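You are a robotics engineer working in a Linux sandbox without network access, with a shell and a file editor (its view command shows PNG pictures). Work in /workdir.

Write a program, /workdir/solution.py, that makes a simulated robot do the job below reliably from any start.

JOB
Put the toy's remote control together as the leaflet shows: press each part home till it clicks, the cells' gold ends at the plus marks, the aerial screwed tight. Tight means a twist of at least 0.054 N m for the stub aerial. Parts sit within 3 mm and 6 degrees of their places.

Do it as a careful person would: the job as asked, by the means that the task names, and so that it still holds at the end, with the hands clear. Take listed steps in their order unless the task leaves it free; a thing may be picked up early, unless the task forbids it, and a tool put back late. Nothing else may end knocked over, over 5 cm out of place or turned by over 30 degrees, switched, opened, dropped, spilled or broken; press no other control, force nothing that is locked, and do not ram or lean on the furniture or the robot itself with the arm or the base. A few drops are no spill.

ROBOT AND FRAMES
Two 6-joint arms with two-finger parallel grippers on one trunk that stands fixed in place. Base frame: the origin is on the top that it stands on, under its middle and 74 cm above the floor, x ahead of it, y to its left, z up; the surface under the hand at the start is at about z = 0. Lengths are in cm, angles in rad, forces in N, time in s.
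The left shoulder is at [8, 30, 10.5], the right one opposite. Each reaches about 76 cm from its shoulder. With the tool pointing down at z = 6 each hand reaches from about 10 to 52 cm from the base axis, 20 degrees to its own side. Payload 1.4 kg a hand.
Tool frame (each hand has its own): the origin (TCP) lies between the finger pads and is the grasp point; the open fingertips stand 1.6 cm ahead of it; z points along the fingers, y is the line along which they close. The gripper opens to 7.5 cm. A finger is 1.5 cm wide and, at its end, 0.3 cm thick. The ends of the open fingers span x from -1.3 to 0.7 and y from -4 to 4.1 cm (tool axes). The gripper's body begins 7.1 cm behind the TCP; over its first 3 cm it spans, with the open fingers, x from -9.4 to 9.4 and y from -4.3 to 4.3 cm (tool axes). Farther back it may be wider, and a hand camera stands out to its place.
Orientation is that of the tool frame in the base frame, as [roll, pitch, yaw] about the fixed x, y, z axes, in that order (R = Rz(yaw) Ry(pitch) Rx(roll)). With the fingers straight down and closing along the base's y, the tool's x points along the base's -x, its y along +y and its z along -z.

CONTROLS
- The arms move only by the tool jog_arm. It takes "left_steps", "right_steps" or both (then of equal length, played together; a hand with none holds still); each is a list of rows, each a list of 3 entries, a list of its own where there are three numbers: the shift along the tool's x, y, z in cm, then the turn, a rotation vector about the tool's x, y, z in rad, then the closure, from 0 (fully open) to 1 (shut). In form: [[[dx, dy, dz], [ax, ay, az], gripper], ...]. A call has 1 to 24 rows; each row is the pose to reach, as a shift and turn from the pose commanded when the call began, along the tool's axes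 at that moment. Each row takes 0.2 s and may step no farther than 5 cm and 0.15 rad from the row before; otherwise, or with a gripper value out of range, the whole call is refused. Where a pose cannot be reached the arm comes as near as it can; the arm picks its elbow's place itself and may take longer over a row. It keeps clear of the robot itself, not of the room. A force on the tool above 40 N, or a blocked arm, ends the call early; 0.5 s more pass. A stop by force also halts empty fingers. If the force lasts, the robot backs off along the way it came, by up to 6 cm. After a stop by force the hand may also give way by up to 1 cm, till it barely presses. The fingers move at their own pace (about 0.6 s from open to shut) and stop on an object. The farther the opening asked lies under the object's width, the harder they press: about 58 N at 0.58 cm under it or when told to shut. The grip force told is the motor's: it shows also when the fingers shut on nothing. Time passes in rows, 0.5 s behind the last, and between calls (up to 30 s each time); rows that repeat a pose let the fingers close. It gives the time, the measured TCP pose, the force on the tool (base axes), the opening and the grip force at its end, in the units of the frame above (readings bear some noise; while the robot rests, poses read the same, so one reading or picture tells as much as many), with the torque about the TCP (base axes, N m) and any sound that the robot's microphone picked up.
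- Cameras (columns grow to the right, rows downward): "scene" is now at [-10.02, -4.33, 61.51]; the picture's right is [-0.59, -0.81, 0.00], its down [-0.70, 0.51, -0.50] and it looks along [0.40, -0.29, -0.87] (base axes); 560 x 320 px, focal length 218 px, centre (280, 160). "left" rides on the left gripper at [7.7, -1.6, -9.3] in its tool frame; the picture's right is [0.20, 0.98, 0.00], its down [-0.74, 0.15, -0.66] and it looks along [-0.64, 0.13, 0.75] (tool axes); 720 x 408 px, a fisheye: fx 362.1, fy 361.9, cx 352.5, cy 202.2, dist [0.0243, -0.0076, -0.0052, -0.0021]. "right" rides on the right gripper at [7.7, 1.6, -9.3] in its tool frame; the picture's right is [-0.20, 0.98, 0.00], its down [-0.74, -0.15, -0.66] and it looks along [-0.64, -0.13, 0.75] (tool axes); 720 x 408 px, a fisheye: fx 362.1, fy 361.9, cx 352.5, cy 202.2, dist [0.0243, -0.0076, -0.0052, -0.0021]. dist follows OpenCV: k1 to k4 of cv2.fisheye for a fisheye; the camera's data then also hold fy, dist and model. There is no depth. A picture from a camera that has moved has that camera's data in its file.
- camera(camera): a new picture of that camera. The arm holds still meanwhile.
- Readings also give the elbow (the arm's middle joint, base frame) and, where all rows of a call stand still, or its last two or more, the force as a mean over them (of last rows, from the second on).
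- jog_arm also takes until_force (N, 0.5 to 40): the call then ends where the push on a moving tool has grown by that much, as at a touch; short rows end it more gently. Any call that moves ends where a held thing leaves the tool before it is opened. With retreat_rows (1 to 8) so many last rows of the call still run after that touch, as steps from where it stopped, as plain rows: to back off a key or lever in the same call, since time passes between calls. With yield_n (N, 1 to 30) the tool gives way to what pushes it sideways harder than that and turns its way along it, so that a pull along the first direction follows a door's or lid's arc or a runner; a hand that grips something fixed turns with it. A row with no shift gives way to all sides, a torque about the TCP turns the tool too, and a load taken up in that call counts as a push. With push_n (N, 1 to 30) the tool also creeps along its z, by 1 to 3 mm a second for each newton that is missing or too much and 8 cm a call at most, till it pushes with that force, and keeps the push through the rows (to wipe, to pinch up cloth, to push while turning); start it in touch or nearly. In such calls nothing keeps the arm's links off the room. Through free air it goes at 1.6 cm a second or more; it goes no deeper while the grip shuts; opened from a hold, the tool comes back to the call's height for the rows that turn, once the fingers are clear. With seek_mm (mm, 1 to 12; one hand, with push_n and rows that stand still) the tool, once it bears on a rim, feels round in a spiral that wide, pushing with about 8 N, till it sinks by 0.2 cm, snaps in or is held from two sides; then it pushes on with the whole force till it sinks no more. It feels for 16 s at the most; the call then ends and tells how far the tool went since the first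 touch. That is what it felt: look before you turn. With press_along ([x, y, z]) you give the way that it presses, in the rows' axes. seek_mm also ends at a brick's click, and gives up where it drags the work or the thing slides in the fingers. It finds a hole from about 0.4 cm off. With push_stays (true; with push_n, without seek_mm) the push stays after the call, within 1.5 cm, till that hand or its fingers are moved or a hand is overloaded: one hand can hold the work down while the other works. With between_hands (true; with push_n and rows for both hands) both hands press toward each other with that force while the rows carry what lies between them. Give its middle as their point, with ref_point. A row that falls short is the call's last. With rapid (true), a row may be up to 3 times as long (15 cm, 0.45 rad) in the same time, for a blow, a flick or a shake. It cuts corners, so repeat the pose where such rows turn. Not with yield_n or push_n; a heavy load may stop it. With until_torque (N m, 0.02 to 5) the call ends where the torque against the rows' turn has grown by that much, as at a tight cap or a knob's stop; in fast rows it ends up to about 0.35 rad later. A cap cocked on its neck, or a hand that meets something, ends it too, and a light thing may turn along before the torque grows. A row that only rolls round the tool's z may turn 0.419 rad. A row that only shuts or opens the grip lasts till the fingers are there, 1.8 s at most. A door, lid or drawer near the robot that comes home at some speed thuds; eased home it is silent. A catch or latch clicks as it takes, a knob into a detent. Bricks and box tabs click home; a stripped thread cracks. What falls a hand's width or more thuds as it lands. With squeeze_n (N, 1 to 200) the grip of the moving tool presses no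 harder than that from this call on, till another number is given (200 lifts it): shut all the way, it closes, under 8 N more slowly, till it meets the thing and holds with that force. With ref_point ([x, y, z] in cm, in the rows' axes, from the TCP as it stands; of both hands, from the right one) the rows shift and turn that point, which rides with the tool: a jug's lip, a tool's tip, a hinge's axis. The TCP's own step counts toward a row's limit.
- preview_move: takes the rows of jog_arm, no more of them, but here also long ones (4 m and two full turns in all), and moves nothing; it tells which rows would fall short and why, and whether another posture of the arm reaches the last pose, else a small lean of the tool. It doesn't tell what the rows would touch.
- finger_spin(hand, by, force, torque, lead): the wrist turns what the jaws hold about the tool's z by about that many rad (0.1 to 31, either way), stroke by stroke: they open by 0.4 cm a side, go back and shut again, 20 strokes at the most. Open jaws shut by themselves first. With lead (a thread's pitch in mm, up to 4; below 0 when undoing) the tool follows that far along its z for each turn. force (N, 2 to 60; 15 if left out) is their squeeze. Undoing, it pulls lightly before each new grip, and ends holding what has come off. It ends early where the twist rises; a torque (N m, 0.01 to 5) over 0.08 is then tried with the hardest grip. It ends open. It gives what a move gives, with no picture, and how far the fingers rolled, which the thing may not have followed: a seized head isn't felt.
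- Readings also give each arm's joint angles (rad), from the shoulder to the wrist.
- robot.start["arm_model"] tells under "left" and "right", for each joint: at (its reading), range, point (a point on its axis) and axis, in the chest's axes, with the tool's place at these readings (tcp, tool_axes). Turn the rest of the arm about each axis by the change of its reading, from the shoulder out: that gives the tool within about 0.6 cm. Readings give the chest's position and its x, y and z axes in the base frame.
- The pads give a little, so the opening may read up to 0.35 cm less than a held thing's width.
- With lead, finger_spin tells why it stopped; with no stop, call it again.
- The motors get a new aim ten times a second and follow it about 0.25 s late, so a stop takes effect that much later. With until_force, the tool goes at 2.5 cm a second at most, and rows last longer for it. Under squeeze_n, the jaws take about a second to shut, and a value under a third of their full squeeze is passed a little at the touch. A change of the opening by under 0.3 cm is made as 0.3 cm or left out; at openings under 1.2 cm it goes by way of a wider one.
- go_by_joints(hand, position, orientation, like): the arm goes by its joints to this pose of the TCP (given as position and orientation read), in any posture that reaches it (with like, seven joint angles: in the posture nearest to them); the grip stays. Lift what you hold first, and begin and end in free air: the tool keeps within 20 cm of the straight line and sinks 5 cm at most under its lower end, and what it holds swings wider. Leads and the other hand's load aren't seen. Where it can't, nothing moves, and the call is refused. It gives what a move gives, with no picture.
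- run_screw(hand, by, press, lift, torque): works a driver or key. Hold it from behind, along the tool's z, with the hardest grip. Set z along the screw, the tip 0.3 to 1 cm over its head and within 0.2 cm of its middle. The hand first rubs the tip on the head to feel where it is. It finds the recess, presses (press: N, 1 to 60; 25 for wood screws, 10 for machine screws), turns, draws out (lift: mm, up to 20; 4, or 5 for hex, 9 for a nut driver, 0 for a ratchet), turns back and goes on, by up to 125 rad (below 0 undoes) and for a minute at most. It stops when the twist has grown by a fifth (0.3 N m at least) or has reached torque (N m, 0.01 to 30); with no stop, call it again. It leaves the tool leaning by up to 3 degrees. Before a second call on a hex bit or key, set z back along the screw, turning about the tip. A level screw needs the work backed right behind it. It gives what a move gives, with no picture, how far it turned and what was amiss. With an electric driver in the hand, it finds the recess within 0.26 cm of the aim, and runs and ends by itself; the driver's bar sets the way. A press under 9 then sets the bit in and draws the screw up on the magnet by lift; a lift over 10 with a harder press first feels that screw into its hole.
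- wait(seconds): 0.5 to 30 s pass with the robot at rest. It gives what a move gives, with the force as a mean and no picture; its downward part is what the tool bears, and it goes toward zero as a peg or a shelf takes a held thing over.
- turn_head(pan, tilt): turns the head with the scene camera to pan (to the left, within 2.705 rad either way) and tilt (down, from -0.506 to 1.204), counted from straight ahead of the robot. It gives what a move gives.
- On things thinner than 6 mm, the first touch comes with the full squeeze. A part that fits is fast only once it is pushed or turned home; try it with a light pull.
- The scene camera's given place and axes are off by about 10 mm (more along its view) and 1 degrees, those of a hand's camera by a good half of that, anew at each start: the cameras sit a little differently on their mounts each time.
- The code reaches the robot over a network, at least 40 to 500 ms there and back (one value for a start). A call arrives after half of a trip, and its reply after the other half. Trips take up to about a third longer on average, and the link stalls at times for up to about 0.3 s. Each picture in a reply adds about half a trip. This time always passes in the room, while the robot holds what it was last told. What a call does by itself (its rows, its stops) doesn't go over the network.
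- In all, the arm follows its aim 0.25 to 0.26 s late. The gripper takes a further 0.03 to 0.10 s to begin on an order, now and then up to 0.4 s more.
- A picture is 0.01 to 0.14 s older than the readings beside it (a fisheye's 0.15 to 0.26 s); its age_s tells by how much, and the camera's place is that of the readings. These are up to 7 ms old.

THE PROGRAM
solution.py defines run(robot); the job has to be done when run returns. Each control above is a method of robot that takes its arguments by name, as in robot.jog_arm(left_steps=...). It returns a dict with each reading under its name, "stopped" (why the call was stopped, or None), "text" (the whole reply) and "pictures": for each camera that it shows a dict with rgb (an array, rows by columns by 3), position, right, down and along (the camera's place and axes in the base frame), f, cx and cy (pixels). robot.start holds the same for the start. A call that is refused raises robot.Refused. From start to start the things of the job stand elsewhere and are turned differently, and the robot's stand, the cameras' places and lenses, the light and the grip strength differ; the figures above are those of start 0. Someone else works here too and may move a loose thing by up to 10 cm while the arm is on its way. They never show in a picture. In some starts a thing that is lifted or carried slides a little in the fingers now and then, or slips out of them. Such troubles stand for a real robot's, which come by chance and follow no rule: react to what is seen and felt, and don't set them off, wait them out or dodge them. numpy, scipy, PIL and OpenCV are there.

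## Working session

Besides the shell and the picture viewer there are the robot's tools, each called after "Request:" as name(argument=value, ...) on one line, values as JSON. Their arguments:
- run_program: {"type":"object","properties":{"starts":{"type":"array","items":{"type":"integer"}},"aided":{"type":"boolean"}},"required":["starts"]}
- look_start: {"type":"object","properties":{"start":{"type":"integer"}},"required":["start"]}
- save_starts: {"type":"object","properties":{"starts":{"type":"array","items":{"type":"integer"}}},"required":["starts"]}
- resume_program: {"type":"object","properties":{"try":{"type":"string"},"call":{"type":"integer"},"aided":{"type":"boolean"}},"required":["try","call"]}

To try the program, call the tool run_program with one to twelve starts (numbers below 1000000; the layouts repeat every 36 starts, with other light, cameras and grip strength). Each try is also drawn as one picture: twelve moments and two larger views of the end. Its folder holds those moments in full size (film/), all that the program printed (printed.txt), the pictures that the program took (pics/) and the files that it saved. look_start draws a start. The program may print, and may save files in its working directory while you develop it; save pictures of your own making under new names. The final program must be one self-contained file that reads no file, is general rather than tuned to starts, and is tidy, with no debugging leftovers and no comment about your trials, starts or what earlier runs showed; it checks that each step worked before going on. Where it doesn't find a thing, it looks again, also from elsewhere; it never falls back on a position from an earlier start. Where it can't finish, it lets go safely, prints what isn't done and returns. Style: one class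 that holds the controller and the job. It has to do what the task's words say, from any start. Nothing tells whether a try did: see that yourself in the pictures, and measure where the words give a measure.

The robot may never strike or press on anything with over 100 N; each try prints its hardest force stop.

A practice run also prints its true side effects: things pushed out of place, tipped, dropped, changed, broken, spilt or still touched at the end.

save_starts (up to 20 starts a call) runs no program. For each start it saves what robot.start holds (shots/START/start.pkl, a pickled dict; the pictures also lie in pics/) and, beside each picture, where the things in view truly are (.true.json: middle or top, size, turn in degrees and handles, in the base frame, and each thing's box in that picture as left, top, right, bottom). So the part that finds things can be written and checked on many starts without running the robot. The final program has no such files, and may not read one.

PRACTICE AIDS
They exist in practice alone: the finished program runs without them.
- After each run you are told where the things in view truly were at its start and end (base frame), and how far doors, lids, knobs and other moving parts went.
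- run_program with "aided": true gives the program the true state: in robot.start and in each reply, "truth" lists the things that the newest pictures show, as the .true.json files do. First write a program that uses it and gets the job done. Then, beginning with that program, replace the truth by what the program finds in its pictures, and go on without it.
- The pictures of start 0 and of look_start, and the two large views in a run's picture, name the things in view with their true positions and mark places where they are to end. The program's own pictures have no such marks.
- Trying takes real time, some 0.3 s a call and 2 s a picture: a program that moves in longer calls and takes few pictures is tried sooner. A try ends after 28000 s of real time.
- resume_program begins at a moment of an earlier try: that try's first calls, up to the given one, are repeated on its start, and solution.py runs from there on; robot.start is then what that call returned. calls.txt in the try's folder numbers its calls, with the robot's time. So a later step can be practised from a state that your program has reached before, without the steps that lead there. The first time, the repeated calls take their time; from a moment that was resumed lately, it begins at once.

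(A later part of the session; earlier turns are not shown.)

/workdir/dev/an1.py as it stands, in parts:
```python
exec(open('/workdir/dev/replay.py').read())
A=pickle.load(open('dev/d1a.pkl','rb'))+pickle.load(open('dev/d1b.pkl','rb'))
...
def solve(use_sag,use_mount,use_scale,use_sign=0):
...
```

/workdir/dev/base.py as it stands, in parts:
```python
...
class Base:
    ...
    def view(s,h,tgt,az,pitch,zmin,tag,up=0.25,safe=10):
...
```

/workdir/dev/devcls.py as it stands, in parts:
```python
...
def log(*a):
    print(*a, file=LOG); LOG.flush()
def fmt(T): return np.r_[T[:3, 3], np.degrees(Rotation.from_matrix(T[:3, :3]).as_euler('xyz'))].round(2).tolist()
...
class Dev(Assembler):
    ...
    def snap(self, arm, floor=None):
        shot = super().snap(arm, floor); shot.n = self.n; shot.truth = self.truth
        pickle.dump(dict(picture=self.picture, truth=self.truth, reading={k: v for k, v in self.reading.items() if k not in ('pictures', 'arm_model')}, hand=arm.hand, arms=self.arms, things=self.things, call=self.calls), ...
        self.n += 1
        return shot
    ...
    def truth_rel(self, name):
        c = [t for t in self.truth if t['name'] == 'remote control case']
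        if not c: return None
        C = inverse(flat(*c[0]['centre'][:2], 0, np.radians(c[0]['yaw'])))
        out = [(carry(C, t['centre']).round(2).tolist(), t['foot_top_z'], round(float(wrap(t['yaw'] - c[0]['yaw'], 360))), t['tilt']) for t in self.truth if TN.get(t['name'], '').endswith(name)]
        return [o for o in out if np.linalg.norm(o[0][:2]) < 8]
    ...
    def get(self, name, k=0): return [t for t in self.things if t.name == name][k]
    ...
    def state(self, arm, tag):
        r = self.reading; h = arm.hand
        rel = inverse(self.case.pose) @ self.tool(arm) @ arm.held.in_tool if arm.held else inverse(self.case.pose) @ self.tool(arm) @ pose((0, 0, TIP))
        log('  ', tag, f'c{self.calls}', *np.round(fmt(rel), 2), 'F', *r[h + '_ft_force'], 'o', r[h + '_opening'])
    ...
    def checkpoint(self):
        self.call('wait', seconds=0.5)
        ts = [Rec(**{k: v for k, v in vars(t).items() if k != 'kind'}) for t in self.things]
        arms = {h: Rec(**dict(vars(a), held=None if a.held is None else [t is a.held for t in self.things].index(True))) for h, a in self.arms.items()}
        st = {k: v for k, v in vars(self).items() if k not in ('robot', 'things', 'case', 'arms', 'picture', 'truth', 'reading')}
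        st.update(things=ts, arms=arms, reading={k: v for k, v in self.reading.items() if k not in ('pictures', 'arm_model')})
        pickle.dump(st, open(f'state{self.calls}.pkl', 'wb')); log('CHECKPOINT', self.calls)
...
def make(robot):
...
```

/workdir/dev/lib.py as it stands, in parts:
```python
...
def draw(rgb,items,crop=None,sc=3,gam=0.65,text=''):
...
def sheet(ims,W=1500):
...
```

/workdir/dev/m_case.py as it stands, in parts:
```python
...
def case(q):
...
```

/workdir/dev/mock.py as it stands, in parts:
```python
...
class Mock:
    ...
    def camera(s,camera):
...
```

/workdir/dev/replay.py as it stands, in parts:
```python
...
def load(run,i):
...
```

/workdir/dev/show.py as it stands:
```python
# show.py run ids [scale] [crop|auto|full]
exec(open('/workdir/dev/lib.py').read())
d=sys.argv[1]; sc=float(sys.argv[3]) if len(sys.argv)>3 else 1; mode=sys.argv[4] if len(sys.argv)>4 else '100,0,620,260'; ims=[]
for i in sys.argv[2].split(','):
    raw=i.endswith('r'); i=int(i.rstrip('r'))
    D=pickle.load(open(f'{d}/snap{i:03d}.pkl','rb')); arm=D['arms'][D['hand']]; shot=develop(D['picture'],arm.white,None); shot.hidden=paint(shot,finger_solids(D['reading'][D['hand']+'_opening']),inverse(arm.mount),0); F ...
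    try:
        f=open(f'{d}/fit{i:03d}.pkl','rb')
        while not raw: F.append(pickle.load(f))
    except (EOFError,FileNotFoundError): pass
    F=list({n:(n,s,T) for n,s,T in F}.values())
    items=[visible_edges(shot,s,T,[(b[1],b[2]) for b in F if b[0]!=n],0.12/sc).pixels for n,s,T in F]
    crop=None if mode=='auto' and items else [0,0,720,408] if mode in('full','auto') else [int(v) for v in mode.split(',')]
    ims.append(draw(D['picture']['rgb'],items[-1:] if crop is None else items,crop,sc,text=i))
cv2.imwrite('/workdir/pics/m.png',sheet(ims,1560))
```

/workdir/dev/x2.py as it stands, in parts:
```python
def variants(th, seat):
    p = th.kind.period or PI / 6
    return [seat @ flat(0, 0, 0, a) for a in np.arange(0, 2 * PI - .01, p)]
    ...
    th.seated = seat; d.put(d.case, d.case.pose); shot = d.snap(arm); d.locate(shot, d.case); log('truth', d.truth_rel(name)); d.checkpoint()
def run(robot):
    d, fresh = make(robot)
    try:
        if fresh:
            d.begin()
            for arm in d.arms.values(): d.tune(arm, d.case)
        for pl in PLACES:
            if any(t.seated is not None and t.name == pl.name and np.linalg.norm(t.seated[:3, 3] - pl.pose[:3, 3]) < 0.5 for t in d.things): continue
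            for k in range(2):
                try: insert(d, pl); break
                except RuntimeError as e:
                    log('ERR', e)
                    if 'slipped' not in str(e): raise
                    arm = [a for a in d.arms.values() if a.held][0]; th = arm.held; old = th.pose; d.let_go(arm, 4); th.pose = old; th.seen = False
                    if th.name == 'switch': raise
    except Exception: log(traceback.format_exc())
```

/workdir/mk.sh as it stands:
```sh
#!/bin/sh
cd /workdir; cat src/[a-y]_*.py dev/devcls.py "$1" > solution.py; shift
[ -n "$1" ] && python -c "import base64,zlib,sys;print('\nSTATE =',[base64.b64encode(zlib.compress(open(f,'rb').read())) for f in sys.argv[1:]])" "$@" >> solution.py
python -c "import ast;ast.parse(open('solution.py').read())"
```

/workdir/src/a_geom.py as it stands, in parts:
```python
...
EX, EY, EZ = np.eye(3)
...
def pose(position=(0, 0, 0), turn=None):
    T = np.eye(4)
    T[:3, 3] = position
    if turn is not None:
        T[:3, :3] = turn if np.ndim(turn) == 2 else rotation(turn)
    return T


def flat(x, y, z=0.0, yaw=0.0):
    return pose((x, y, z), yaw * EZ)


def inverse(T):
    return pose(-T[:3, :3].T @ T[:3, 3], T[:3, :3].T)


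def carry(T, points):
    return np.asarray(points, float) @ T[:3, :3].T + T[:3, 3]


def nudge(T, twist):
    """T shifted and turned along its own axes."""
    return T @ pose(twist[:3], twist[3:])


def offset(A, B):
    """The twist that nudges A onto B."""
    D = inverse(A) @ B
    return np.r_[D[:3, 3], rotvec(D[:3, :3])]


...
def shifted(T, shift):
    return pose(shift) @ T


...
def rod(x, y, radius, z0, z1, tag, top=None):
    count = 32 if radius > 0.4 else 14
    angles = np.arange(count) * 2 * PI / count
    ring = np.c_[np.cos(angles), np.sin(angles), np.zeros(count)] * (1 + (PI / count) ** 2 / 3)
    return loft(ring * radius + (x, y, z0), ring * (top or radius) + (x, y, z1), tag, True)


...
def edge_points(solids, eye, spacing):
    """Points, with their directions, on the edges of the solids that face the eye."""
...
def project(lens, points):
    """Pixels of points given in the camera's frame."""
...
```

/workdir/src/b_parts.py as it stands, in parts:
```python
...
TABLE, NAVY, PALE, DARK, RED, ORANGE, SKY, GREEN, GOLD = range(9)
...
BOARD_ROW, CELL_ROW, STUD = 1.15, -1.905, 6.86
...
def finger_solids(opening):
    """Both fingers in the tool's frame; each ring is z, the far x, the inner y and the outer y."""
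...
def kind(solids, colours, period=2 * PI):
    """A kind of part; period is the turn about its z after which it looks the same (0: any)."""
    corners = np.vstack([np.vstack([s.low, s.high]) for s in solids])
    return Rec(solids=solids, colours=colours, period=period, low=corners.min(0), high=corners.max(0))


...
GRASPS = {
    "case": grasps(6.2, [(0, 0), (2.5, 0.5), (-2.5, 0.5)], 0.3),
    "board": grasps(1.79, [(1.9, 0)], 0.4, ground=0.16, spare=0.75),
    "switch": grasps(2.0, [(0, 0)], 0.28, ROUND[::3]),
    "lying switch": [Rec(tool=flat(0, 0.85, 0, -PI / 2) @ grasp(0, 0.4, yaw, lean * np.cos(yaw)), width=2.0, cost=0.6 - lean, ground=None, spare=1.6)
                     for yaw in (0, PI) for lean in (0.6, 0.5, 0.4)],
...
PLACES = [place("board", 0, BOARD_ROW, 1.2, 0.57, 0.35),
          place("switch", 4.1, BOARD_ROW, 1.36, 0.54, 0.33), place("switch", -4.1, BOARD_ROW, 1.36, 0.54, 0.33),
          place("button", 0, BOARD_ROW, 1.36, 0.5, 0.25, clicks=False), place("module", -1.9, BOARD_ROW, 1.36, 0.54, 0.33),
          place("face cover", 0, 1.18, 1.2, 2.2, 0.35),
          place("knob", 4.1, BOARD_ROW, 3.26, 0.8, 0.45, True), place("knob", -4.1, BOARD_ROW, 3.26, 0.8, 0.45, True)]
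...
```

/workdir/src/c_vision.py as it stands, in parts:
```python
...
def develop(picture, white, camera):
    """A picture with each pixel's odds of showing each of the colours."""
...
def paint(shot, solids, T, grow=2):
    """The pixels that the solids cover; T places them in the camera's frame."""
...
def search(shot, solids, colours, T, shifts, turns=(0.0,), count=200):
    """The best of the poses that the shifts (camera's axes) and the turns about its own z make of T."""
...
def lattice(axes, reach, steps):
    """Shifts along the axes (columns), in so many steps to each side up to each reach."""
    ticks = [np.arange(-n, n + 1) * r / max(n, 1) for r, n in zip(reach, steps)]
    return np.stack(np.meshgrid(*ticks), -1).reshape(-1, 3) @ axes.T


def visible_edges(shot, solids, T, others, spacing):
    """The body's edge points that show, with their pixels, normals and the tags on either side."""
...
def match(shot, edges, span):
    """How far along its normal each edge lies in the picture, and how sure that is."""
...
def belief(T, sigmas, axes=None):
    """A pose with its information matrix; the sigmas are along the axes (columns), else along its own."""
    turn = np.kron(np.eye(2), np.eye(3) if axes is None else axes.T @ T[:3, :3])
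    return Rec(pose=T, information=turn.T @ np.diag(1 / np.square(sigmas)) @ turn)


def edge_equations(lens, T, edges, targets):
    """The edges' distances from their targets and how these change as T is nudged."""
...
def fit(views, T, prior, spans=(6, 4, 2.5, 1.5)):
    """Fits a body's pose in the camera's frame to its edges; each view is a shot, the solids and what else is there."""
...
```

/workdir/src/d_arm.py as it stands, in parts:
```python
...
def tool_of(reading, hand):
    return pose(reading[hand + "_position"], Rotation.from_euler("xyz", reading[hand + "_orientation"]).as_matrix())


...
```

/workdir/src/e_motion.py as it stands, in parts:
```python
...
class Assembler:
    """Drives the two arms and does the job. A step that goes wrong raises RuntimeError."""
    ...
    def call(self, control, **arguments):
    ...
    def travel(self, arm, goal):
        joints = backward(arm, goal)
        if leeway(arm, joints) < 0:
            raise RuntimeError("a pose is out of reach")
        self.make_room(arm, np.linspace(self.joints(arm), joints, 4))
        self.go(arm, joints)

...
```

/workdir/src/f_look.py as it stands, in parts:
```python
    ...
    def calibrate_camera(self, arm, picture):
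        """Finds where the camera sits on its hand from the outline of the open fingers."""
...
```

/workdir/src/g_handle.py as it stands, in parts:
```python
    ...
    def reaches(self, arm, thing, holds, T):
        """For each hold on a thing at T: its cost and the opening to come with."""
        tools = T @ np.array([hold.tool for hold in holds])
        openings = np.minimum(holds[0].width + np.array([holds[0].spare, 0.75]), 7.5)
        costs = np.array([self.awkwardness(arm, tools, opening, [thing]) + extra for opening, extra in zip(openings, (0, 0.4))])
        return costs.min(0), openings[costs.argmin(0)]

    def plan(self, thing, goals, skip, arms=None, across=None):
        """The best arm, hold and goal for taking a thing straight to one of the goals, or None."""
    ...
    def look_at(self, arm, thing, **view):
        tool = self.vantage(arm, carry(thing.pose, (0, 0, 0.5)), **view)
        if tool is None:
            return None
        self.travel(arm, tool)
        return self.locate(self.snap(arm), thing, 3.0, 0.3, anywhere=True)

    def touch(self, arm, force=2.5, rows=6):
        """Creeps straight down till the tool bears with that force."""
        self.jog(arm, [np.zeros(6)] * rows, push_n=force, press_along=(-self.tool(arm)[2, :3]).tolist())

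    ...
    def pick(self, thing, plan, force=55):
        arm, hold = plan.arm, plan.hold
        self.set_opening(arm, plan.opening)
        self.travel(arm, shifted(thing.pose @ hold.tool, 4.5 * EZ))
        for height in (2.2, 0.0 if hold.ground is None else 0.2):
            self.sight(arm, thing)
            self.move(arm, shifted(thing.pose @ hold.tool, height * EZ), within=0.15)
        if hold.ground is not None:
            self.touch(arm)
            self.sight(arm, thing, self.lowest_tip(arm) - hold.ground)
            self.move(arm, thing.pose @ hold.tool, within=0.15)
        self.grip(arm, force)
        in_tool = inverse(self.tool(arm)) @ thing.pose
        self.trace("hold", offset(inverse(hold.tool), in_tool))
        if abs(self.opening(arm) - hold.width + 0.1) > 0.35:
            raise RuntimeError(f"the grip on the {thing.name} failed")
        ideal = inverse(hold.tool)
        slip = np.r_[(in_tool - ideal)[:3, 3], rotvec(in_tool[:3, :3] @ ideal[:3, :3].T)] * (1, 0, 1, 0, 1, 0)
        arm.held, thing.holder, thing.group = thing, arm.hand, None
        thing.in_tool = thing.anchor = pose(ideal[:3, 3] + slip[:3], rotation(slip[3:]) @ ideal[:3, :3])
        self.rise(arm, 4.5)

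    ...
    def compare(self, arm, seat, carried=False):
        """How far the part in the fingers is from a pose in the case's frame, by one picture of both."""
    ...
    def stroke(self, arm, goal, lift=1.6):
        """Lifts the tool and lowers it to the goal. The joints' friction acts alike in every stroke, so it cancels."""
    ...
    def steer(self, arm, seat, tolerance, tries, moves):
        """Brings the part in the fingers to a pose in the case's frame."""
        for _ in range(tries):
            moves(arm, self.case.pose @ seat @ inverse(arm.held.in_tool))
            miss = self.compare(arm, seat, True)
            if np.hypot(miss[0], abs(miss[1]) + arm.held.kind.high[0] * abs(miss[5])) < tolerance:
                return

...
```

View /workdir/pics/m.png

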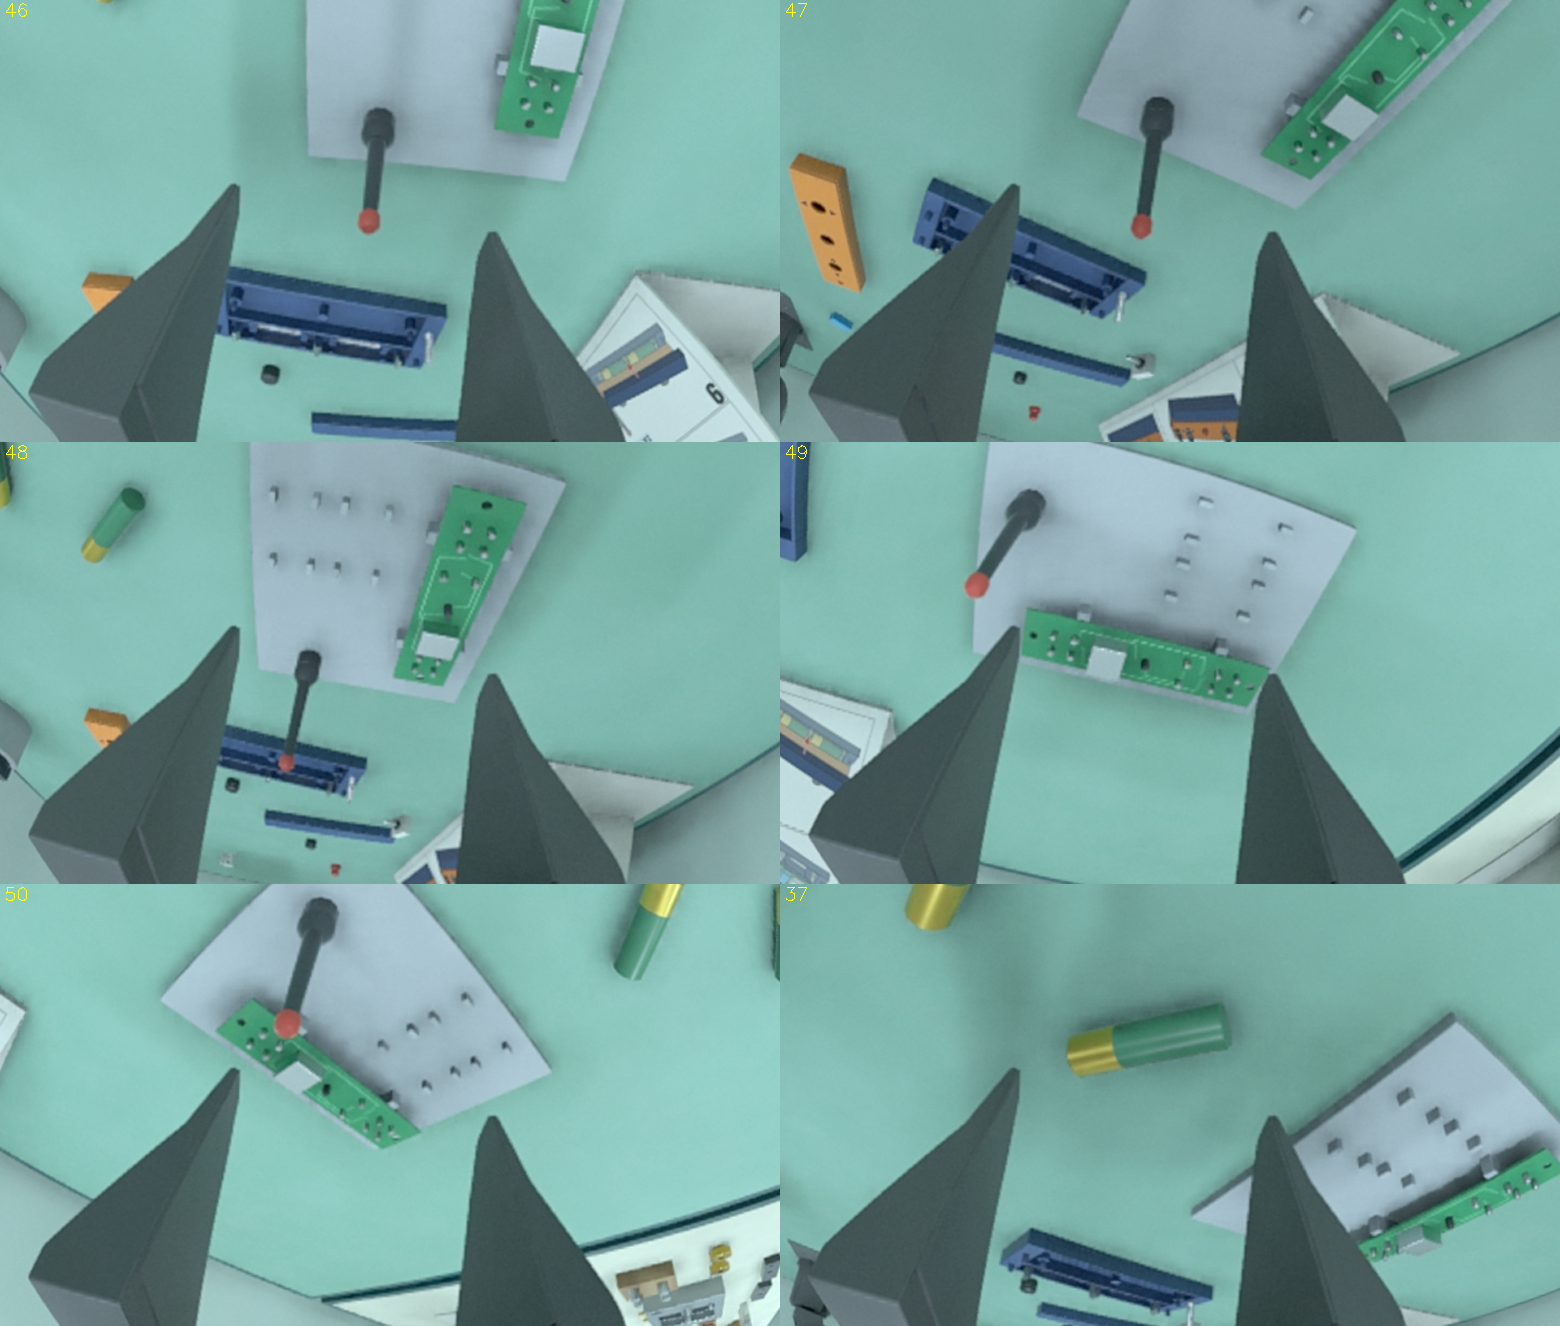

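```bash
cd /workdir && python - <<'EOF'
def sub(f,a,b):
    s=open(f).read(); assert a in s,(f,a); open(f,'w').write(s.replace(a,b))
sub('src/g_handle.py','''        self.travel(arm, shifted(thing.pose @ hold.tool, 4.5 * EZ))
        for height in (2.2,''','''        self.travel(arm, shifted(thing.pose @ hold.tool, thing.kind.lift * EZ))
        for height in (2.2,''')
sub('src/g_handle.py','opening, [thing]) + extra','opening, [thing], thing.kind.lift) + extra')
sub('src/b_parts.py','low=corners.min(0), high=corners.max(0))','low=corners.min(0), high=corners.max(0),\n               lift=max(4.5, corners[:, 2].max() + 1))')
s=open('dev/x2.py').read()
open('dev/xlib.py','w').write(s[:s.index('def run')]+'''
def reseat(d):
    for t in d.things:
        if t.seated is not None:
            pl = min([p for p in PLACES if p.name == t.name], key=lambda p: np.linalg.norm(p.pose[:2, 3] - t.seated[:2, 3]), default=None)
            if pl: t.seated[:3, 3] = pl.pose[:3, 3]
''')
open('dev/x7.py','w').write(open('dev/xlib.py').read()+'''
def run(robot):
    d, fresh = make(robot)
    try:
        reseat(d)
        th = d.get('aerial'); arm = d.arms['left']
        d.look_at(arm, th, distance=24)
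        seats = variants(th, flat(STUD, BOARD_ROW, 2.65)); skip = [d.case] + [t for t in d.things if t.seated is not None]
        keep = GRASPS['aerial']; best = None
        for h in keep:
            for s in seats:
                if (s @ h.tool)[0, 0] < -0.9:
                    GRASPS['aerial'] = [h]; p = d.plan(th, [d.case.pose @ s], skip, [arm])
                    if p and (best is None or p.cost < best[0].cost): best = p, s
        p, seat = best; log('plan', fmt(p.hold.tool), p.cost, p.opening)
        d.pick(th, p); d.checkpoint()
        d.travel(arm, shifted(d.case.pose @ seat @ inverse(th.in_tool), 4.5 * EZ)); d.compare(arm, seat, True)
        d.steer(arm, shifted(seat, 2.2 * EZ), 0.5, 3, d.move)
        d.steer(arm, shifted(seat, 1.1 * EZ), 0.12, 3, d.stroke)
        level = 0.5
        for k in range(3):
            d.stroke(arm, d.case.pose @ seat @ pose(level * EZ) @ inverse(th.in_tool)); d.touch(arm, 3.5)
            m = d.compare(arm, seat); level = m[2]
            if np.linalg.norm(m[:2]) < 0.07: break
        d.checkpoint()
        for by in (3, 6, 6, 6):
            r = d.call('finger_spin', hand='left', by=by, force=15, torque=0.07, lead=1.0)
            log('SPIN', r['t'], r['left_joint angles'], r['left_torque'], r['left_opening']); d.state(arm, 'spun'); d.snap(arm); log('truth', d.truth_rel('aerial'), [t for t in d.truth if 'case' in t['name']])
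    except Exception: log(traceback.format_exc())
''')
EOF
./mk.sh dev/x7.py runs/025_start61/state405.pkl
```

```text
(no output)
```

Request:
resume_program(try="025_start61", call=405, aided=true)

```text
start 61: the program ran to its end; ended at 638 s after 16 calls; force stops 0; side effects: none; picture: runs/026_start61/film.png
truly, at the start (base frame, cm): remote control case middle [32.3, 6.2, 1.7], turned -4.0 degrees; horn button middle [37.1, -27.5, 0.9], turned -15.0 degrees; battery cell middle [16.2, 31.4, 0.7], turned -97.0 degrees; battery cell middle [23.2, 28.0, 0.7], turned -129.0 degrees; circuit board middle [39.9, 28.1, 2.0], turned -86.0 degrees; lever switch middle [26.0, -36.6, 1.0], turned 26.0 degrees; lever switch middle [45.4, -3.3, 1.0], turned -114.0 degrees; radio module middle [16.6, -20.1, 0.5], turned 58.0 degrees; face cover middle [17.8, -0.4, 0.7], turned -85.0 degrees; lever knob middle [28.5, -1.9, 0.6], turned -68.0 degrees; lever knob middle [37.9, -17.6, 0.6], turned 11.0 degrees; stub aerial middle [34.2, 21.0, 4.2], turned -86.0 degrees; battery cover middle [39.4, -9.2, 0.6], turned -175.0 degrees; parts rest middle [36.8, 26.9, 0.8], turned -86.0 degrees; remote control leaflet middle [60.9, -6.9, 13.3], turned -89.0 degrees
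truly, at the end (base frame, cm): remote control case middle [32.5, 6.2, 1.7], turned -4.0 degrees; horn button middle [32.5, 7.3, 2.2], turned 69.0 degrees; battery cell middle [16.2, 31.4, 0.7], turned -97.0 degrees; battery cell middle [23.2, 28.0, 0.7], turned -129.0 degrees; lever switch middle [36.6, 7.1, 2.7], turned -93.0 degrees; face cover middle [32.5, 7.4, 1.9], turned -4.0 degrees; lever knob middle [36.6, 7.1, 3.9], turned 18.0 degrees; lever knob middle [28.4, 7.7, 3.9], turned 151.0 degrees; stub aerial middle [34.2, 21.0, 4.2], turned -86.0 degrees; battery cover middle [39.4, -9.2, 0.6], turned -175.0 degrees; parts rest middle [36.8, 26.9, 0.8], turned -86.0 degrees; remote control leaflet middle [60.9, -6.9, 13.3], turned -89.0 degrees
```

```bash
cd /workdir && cut -c1-330 runs/026_start61/log.txt | grep -v "^   miss" | head -90
```

```text
 loc 104 c409 l aerial q0.88 s0.69 n146 [33.94, 21.38, 0.52, 1.3, -0.01, -89.11]
plan [0.0, 0.05, 2.1, -180.0, 0.0, -90.0] 0.7328970209402157 2.96
 loc 105 c412 l aerial q0.90 s0.71 n160 [33.79, 21.52, 0.75, 1.52, 0.13, -74.99]
 loc 106 c417 l aerial q0.79 s0.61 n212 [33.69, 21.51, 0.9, 3.55, -0.05, -78.13]
   touch c420 0.55 14.98 0.32 179.95 3.16 -176.17 F 0.7 -0.2 0.3 o 2.96
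 loc 107 c421 l aerial None
Traceback (most recent call last):
  File "solution.py", line 1483, in run
    d.pick(th, p); d.checkpoint()
    ~~~~~~^^^^^^^
  File "solution.py", line 1229, in pick
    self.sight(arm, thing, self.lowest_tip(arm) - hold.ground)
    ~~~~~~~~~~^^^^^^^^^^^^^^^^^^^^^^^^^^^^^^^^^^^^^^^^^^^^^^^^
  File "solution.py", line 1215, in sight
    raise RuntimeError(f"the {thing.name} is not where it was")
RuntimeError: the aerial is not where it was
```

```bash
cd /workdir && python dev/show.py runs/026_start61 104,105,106,107 2 250,0,440,408
```

```text
(no output)
```

View /workdir/pics/m.png

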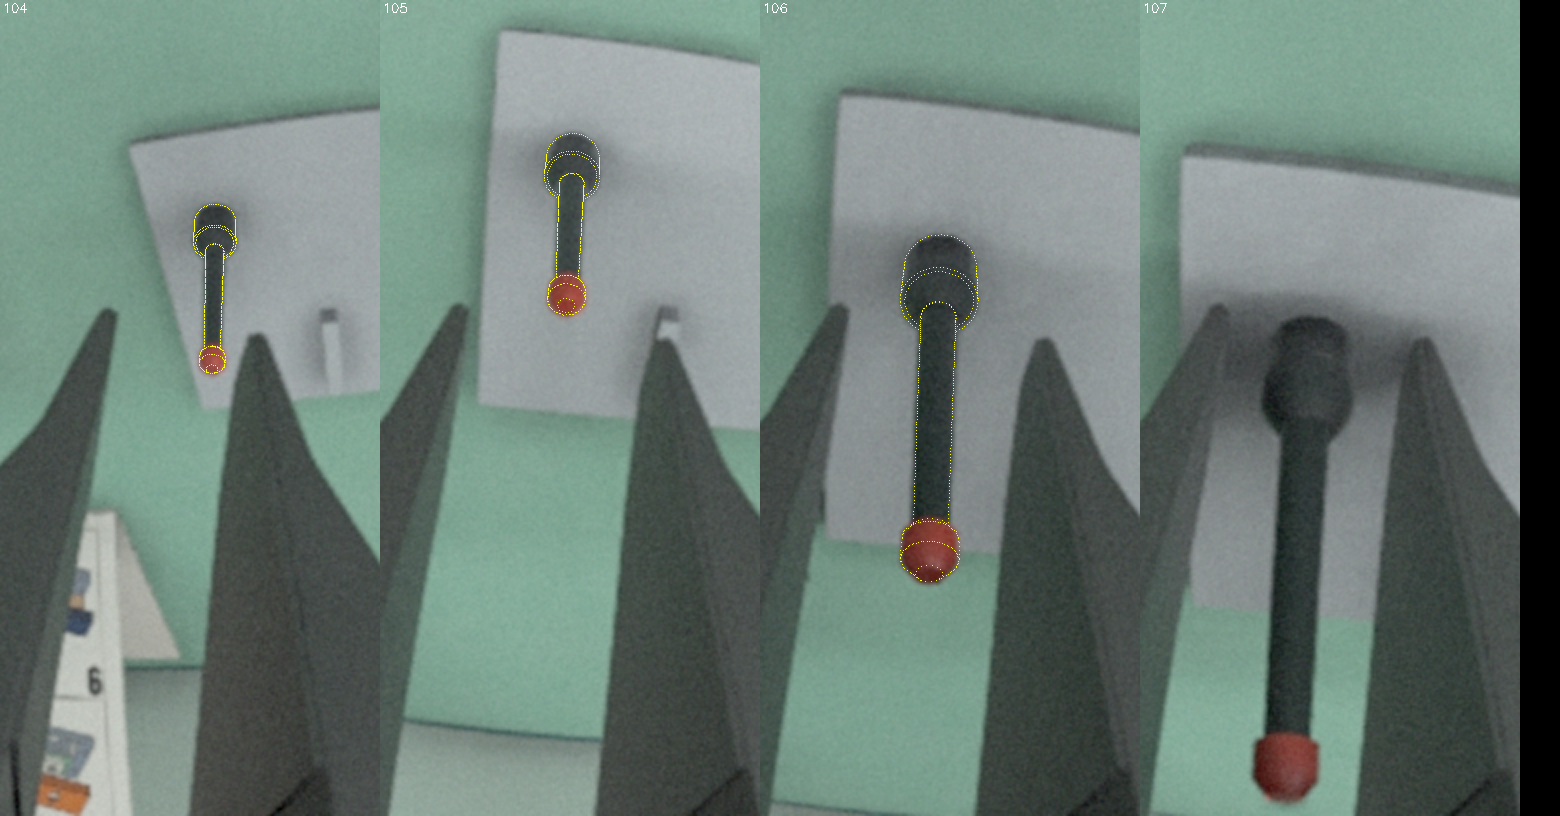

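```bash
cd /workdir && cat dev/m_ref.py dev/lib.py dev/replay.py; python - <<'EOF'
import pickle,cv2,numpy as np,glob
ims=[]
p=pickle.load(open('runs/026_start61/snap107.pkl','rb'))['picture']['rgb'][140:240,290:380]
ims.append(p)
p=pickle.load(open('runs/026_start61/snap106.pkl','rb'))['picture']['rgb'][95:195,295:385]
ims.append(p)
L=cv2.imread('pics/leaf1.png')[:,:,::-1]; ims.append(L[310:410,1145:1235])
L=cv2.imread('pics/leaf2.png')[:,:,::-1]
cv2.imwrite('pics/m.png',np.hstack([cv2.resize((255*(i/255.)**0.6).astype(np.uint8)[:,:,::-1],None,fx=5.5,fy=5.5,interpolation=cv2.INTER_CUBIC) for i in ims]))
print(glob.glob('runs/008*/*aerial*'))
EOF
```

```text
exec(open("/workdir/dev/m_all.py").read().rsplit("if __name__",1)[0])
ims=[]
for name in sys.argv[1:]:
    build,par=MOD[name]; R=sorted(pickle.load(open(f'dev/fit_{name}.pkl','rb')),key=lambda r:-r['q'])[:14]; R=[r for r in R if r['q']>0.68]
    Ds=[pickle.load(open(r['f'],'rb')) for r in R]; views=[D['r']['pictures'][r['h']] for D,r in zip(Ds,R)]
    fg=[[(fing(7.5),inverse(camera_of(p))@tool_of(D['prev'],r['h']))] for p,D,r in zip(views,Ds,R)]
    place=lambda v,x:[nudge(R[v]['T'],x[6*v:6*v+6])]
    print(name)
    par,x=joint_fit(build,par,list(par),views,place,np.zeros(6*len(R)),np.tile([1,1,1,.03,.03,.03],len(R)),Ws=(4,3,2.5,2,1.5),others=lambda v,x:fg[v],spacing=0.12)
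    pickle.dump(par,open(f'dev/par_{name}.pkl','wb'))
    for v in (0,len(R)//2,len(R)-1):
        uv=vis(lens_of(views[v]),build(par),place(v,x)[0],fg[v],0.04)[1]; sc=min(3.5,500/(np.ptp(uv,axis=0).max()+24))
        ims.append(draw(views[v],[uv],sc=sc if 'board' not in name else 3))
cv2.imwrite(f'pics/ref_{sys.argv[1]}.png',sheet(ims))
import sys,pickle,glob,time,json
np_=__import__('numpy'); np_.set_printoptions(suppress=True,linewidth=200,precision=3)
for _f in sorted(glob.glob('/workdir/src/[a-d]_*.py')): exec(compile(open(_f).read(),_f,'exec'))
def tool_of(r,h): return pose(r[h+'_position'],Rotation.from_euler('xyz',r[h+'_orientation']).as_matrix())
def draw(rgb,items,crop=None,sc=3,gam=0.65,text=''):
    im=(255*(rgb[:,:,::-1]/255.)**gam).astype(np.uint8)
    if crop is None:
        pts=np.vstack(items); crop=[max(0,int(pts[:,0].min())-12),max(0,int(pts[:,1].min())-12),int(pts[:,0].max())+12,int(pts[:,1].max())+12]
    im=cv2.resize(im[crop[1]:crop[3],crop[0]:crop[2]],None,fx=sc,fy=sc,interpolation=cv2.INTER_CUBIC)
    for uv,c in zip(items,[(0,255,255),(255,0,255),(255,255,0),(0,0,255)]*25):
        for u,v in ((uv-crop[:2]+.5)*sc-.5).round().astype(int):
            if 0<=v<im.shape[0] and 0<=u<im.shape[1]: im[v,u]=c
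    cv2.putText(im,str(text),(2,12),0,0.42,(255,255,255))
    return im
def sheet(ims,W=1500):
    rows=[];cur=[];w=0
    for im in ims:
        im=im[:,:W]
        if w+im.shape[1]>W: rows.append(cur);cur=[];w=0
        cur.append(im);w+=im.shape[1]
    rows.append(cur); out=[]
    for r in rows:
        h=max(i.shape[0] for i in r); o=np.zeros((h,W,3),np.uint8); x=0
        for i in r: o[:i.shape[0],x:x+i.shape[1]]=i; x+=i.shape[1]
        out.append(o)
    return np.vstack(out)
PAL=np.array([(90,140,90),(160,40,20),(255,255,255),(0,0,0),(0,0,255),(0,130,255),(255,200,0),(0,255,0),(0,230,230)],np.uint8)
def classes(shot): 
    im=PAL[shot.odds.argmax(0)]; im[shot.odds.max(0)<0.4]=(200,0,200); return im
exec(open('/workdir/dev/lib.py').read())
for _f in [''.join(open(f).read() for f in sorted(glob.glob('/workdir/src/[e-y]_*.py')))]: exec(compile(_f,'cls','exec'))
def fmt(T): return np.r_[T[:3, 3], np.degrees(Rotation.from_matrix(T[:3, :3]).as_euler('xyz'))].round(2).tolist()
def load(run,i):
    D=pickle.load(open(f'/workdir/runs/{run}/snap{i:03d}.pkl','rb'))
    a=Assembler.__new__(Assembler); a.arms=D['arms']; a.things=D['things']; a.reading=D['reading']; a.sightings=[]; a.groups=1000
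    for t in a.things: t.kind=KINDS[t.name]
    a.case=[t for t in a.things if t.name=='case'][0]
    a.call=lambda *x,**k:dict(pictures={D['hand']:D['picture']})
    shot=a.snap(a.arms[D['hand']]); a.D=D
    a.get=lambda n,k=0:[t for t in a.things if t.name==n][k]
    return a,shot
['runs/008_start35/snap036_left_stub-aerial.pkl', 'runs/008_start35/snap035_left_stub-aerial.pkl', 'runs/008_start6/snap038_left_stub-aerial.pkl', 'runs/008_start6/snap037_left_stub-aerial.pkl', 'runs/008_start3/snap045_left_stub-aerial.pkl', 'runs/008_start3/snap044_left_stub-aerial.pkl', 'runs/008_start21/snap041_left_stub-aerial.pkl', 'runs/008_start21/snap042_left_stub-aerial.pkl', 'runs/008_start25/snap047_left_stub-aerial.pkl', 'runs/008_start25/snap046_left_stub-aerial.pkl', 'runs/008_start32/snap033_left_stub-aerial.pkl', 'runs/008_start32/snap034_left_stub-aerial.pkl']
```

View /workdir/pics/m.png

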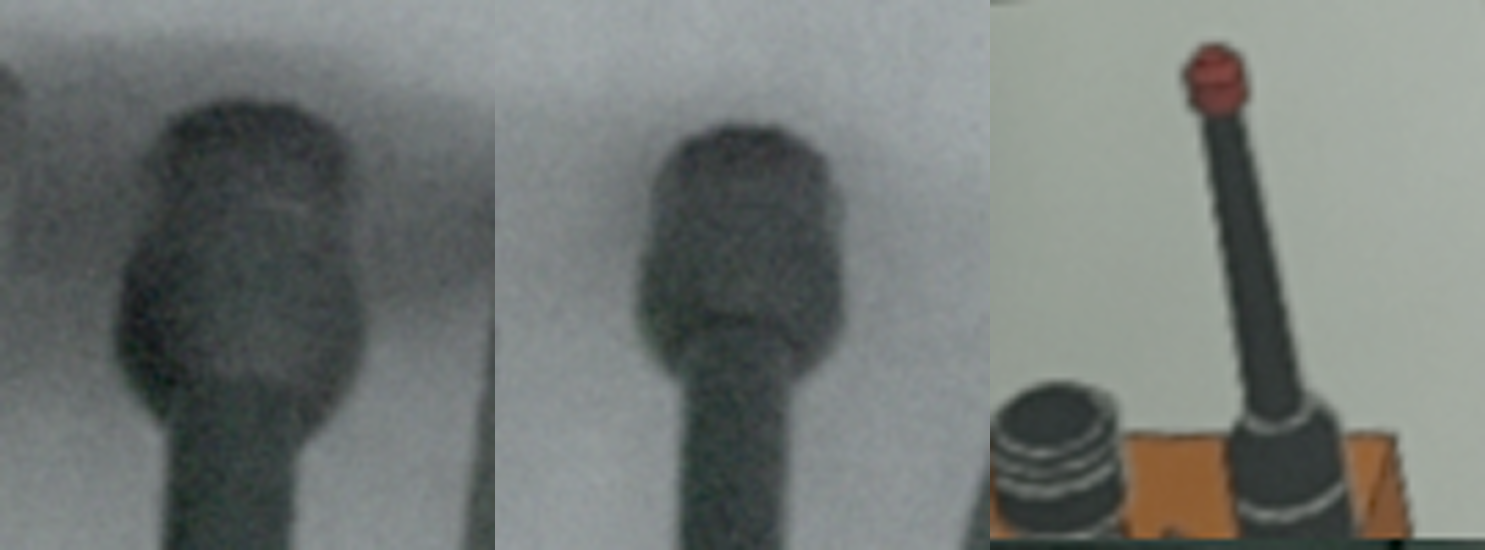

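View /workdir/pics/leaf2.png

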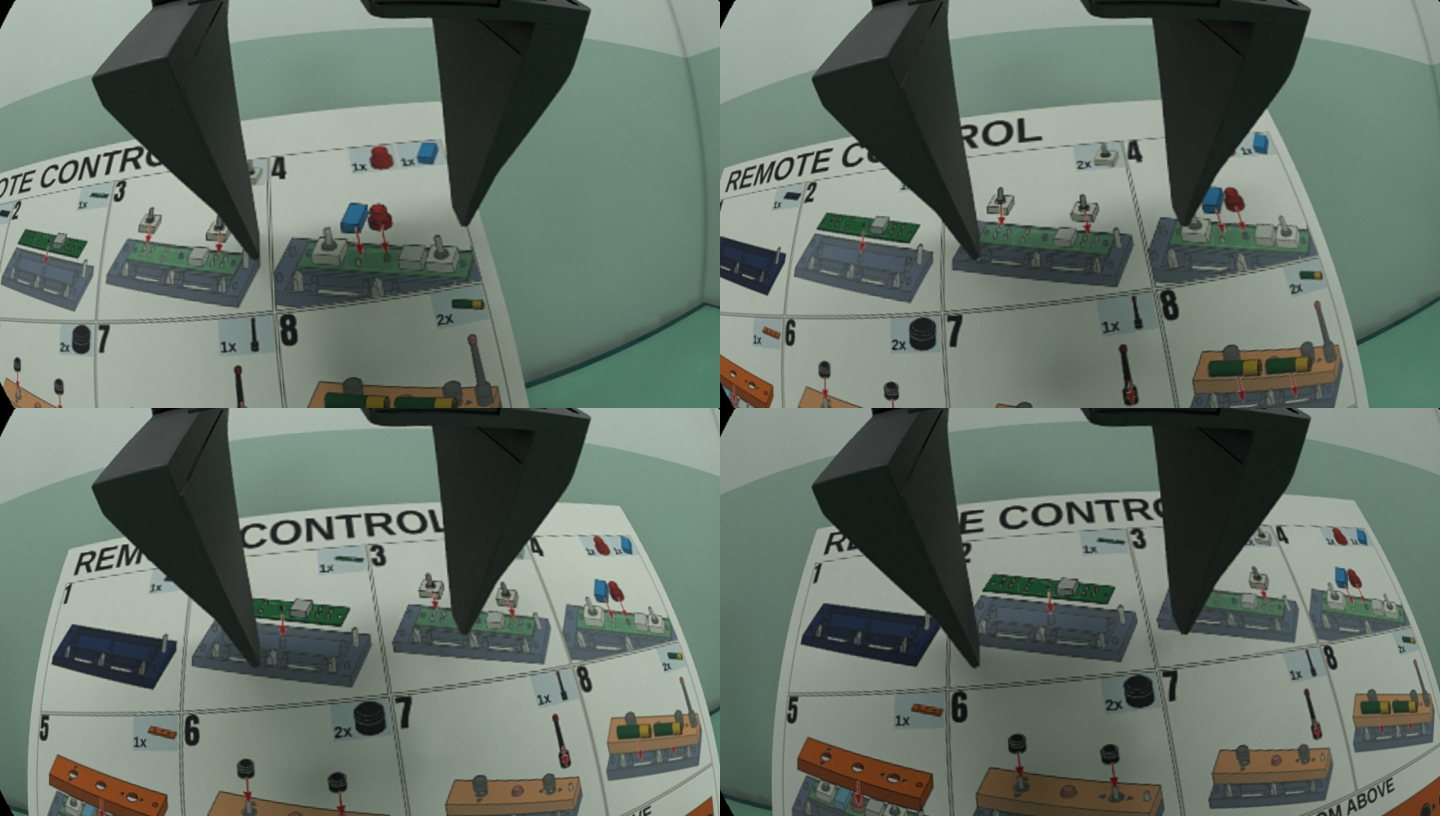

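```bash
cd /workdir && cat > dev/refit.py <<'EOF'
exec(open('/workdir/dev/replay.py').read())
from scipy.spatial import cKDTree
def old_shot(f):
    D=pickle.load(open(f,'rb')); h,p=list(D['r']['pictures'].items())[0]; s=int(f.split('start')[1].split('/')[0]); st=pickle.load(open(f'/workdir/shots/{s}/start.pkl','rb'))
    arm=Rec(hand=h); Assembler.calibrate_camera(Rec(reading=st,opening=lambda a:7.5),arm,st['pictures'][h])
    shot=develop(p,arm.white,tool_of(D['prev'],h)@arm.mount); shot.hidden=paint(shot,finger_solids(7.5),inverse(arm.mount)); shot.hidden[345:]=True; shot.truth=D['r']['truth']
    return shot
def refit(build,par,views,free=None,sig=0.1,spans=(4,3,2.5,2,1.5,1.5)):
    "views: Rec(shot,T,prior,others); build(par)->solids"
    free=free or list(par); par=dict(par); p0=dict(par)
    for span in spans:
        S=build(par); SS=[build(dict(par,**{k:par[k]+0.02})) for k in free]
        n=len(free); H=np.eye(n)/sig**2; g=np.array([(par[k]-p0[k])/sig**2 for k in free]); back=[]; Q=[]
        for v in views:
            sp=np.linalg.norm(v.T[:3,3])*2/v.shot.lens.focal[0]; e=visible_edges(v.shot,S,v.T,v.others,sp); sh,sure=match(v.shot,e,span)
            m,J=edge_equations(v.shot.lens,v.T,e,e.pixels+sh[:,None]*e.normals); w=sure/(1+(m/(span/3))**2); w*=min(1,100/w.sum())/0.16; Q.append(((abs(m)<1)&(sure>.25)).mean())
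            def near(s):
                P,D=edge_points(s,inverse(v.T)[:3,3],0.01); i=cKDTree(np.c_[P,.1*abs(D)]).query(np.c_[e.points,.1*abs(D0)])[1]; return (project(v.shot.lens,carry(v.T,P[i]))*e.normals).sum(1)
            P,D=edge_points(S,inverse(v.T)[:3,3],0.01); D0=D[cKDTree(P).query(e.points)[1]]
            b=near(S); K=np.stack([(near(s)-b)/0.02 for s in SS],1)
            A=J.T@(J*w[:,None])+v.prior.information; B=J.T@(K*w[:,None]); a=J.T@(w*m)+v.prior.information@offset(v.prior.pose,v.T)
            H+=K.T@(K*w[:,None])-B.T@np.linalg.solve(A,B); g+=K.T@(w*m)-B.T@np.linalg.solve(A,a); back.append((A,B,a))
        d=-np.linalg.solve(H,g)
        for k,x in zip(free,d): par[k]+=x
        for v,(A,B,a) in zip(views,back): v.T=nudge(v.T,-np.linalg.solve(A,a+B@d))
    print({k:(round(par[k],3),round(s,3)) for k,s in zip(free,np.sqrt(np.diag(np.linalg.inv(H))))},np.round(Q,2))
    return par
def show_views(S,views,sc=3):
    cv2.imwrite('/workdir/pics/m.png',sheet([draw(((v.shot.image**2)*110).clip(0,255).astype(np.uint8),[visible_edges(v.shot,S,v.T,v.others,0.12/sc).pixels],None,sc) for v in views],1560))
EOF
cat > dev/r_aer.py <<'EOF'
exec(open('/workdir/dev/refit.py').read())
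def build(p):
    globals().update(p)
    return [rod(0,0,r0,0,h0,DARK),rod(0,0,r1,h0,h1,DARK),rod(0,0,r1,h1,h2,DARK,r2),rod(0,0,r3,h2,h3,DARK,r4),rod(0,0,b0,h3,h4,RED,b1),rod(0,0,b1,h4,h5,RED),rod(0,0,b1,h5,7.2,RED,b2)]
par=dict(r0=.6,h0=.7,r1=.68,h1=1.7,h2=2.0,r2=.35,r3=.3,h3=6.55,r4=.2,b0=.22,h4=6.7,b1=.33,h5=7.0,b2=.15)
V=[]; S=build(par)
def add(shot,W):
    T=inverse(shot.camera)@W; view=inverse(shot.camera)
    _,T=search(shot,S,[DARK],T,lattice(view[:3,:3],(2.5,2.5,0),(12,12,0))); r=fit([(shot,S,[])],T,belief(T,[1,1,.6,.04,.04,.01]),(10,6,4,2.5))
    print(r.quality,fmt(shot.camera@r.pose))
    if r.quality>.55: V.append(Rec(shot=shot,T=r.pose,prior=belief(T,[1,1,.6,.03,.03,.01]),others=[]))
for f in glob.glob('runs/008*/*aerial*'):
    shot=old_shot(f); t=[t for t in shot.truth if 'aerial' in t['name']][0]; add(shot,flat(*t['centre'][:2],0.6))
for i in (104,105,106,107):
    a,shot=load('026_start61',i); add(shot,flat(33.9,21.4,0.6))
par=refit(build,par,V,sig=0.2)
for v in V: print(fmt(v.shot.camera@v.T))
show_views(build(par),V[-8:],2.5)
EOF
export OMP_NUM_THREADS=1; python dev/r_aer.py
```

```text
0.7530864197530864 [26.32, 22.89, 1.21, 0.8, -0.45, -0.51]
0.7756410256410257 [26.15, 23.17, 1.17, 0.62, -0.26, 0.21]
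0.8218390804597702 [28.41, 1.36, 1.22, -1.09, -1.04, 0.31]
0.7942857142857143 [28.28, 1.4, 1.39, -0.82, -0.41, 0.11]
0.7771084337349398 [19.8, 15.91, 0.61, 2.19, 2.63, 0.01]
0.7272727272727273 [19.34, 15.62, 1.3, 1.4, 3.3, 0.09]
0.8165680473372781 [26.39, 13.33, 1.11, 0.84, -0.98, 0.05]
0.795774647887324 [26.49, 13.07, 0.97, 0.71, -0.76, -0.06]
0.8538011695906432 [34.42, 21.14, 1.13, -1.08, -1.73, -0.11]
0.7976190476190477 [34.51, 20.9, 1.13, -1.65, -1.05, 0.09]
0.7586206896551724 [29.29, 2.7, 1.36, -0.14, 0.84, 0.11]
0.8208092485549133 [28.37, 1.57, 1.3, -0.81, -0.23, 0.03]
0.8620689655172413 [33.73, 21.43, 0.25, 0.38, 1.88, 0.05]
0.8198757763975155 [33.58, 21.49, 0.74, 0.29, 0.23, -0.1]
0.6455696202531646 [33.3, 21.44, 0.94, 0.21, -1.04, -0.18]
0.40611353711790393 [33.41, 21.33, 0.64, 1.7, -11.84, -0.32]
{'r0': (np.float64(0.644), np.float64(0.005)), 'h0': (np.float64(0.026), np.float64(0.014)), 'r1': (np.float64(0.666), np.float64(0.002)), 'h1': (np.float64(1.337), np.float64(0.011)), 'h2': (np.float64(1.893), np.float64(0.012)), 'r2': (np.float64(0.35), np.float64(0.005)), 'r3': (np.float64(0.317), np.float64(0.002)), 'h3': (np.float64(6.481), np.float64(0.008)), 'r4': (np.float64(0.228), np.float64(0.002)), 'b0': (np.float64(0.224), np.float64(0.013)), 'h4': (np.float64(6.579), np.float64(0.006)), 'b1': (np.float64(0.324), np.float64(0.002)), 'h5': (np.float64(6.945), np.float64(0.006)), 'b2': (np.float64(0.182), np.float64(0.003))} [0.81 0.86 0.81 0.82 0.8  0.8  0.83 0.86 0.81 0.83 0.79 0.8  0.83 0.82 0.83]
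[26.4, 22.99, 1.33, 1.84, -1.21, -0.43]
[26.22, 23.2, 1.35, 1.0, -1.15, 0.1]
[28.64, 1.02, 1.11, -2.24, -1.83, 0.09]
[28.52, 0.99, 1.13, -1.99, -1.04, -0.0]
[19.97, 15.93, 0.68, 2.38, 1.25, 0.06]
[19.79, 15.73, 0.98, 1.75, 2.1, 0.07]
[26.69, 13.28, 1.06, 0.61, -2.39, -0.03]
[26.52, 13.12, 1.18, 1.49, -1.33, -0.14]
[34.53, 20.84, 1.1, -2.62, -2.26, 0.03]
[34.5, 20.64, 1.01, -2.45, -1.0, 0.03]
[29.12, 2.24, 1.1, -1.21, 1.31, 0.0]
[28.8, 1.48, 1.15, -1.11, -1.89, 0.04]
[34.1, 21.39, 0.14, 0.26, 0.14, -0.13]
[33.76, 21.52, 0.73, 0.45, -0.85, -0.01]
[33.7, 21.52, 0.78, 0.52, -2.07, -0.05]
```

```bash
cd /workdir && python dev/show.py runs/026_start61 104r,107r 1 full; cp pics/m.png pics/m1.png; python dev/show.py runs/025_start61 81r,61r 1 full; python -c "
import cv2,numpy as np
cv2.imwrite('pics/m.png',np.vstack([cv2.imread('pics/m1.png'),cv2.imread('pics/m.png')]))"
```

```text
(no output)
```

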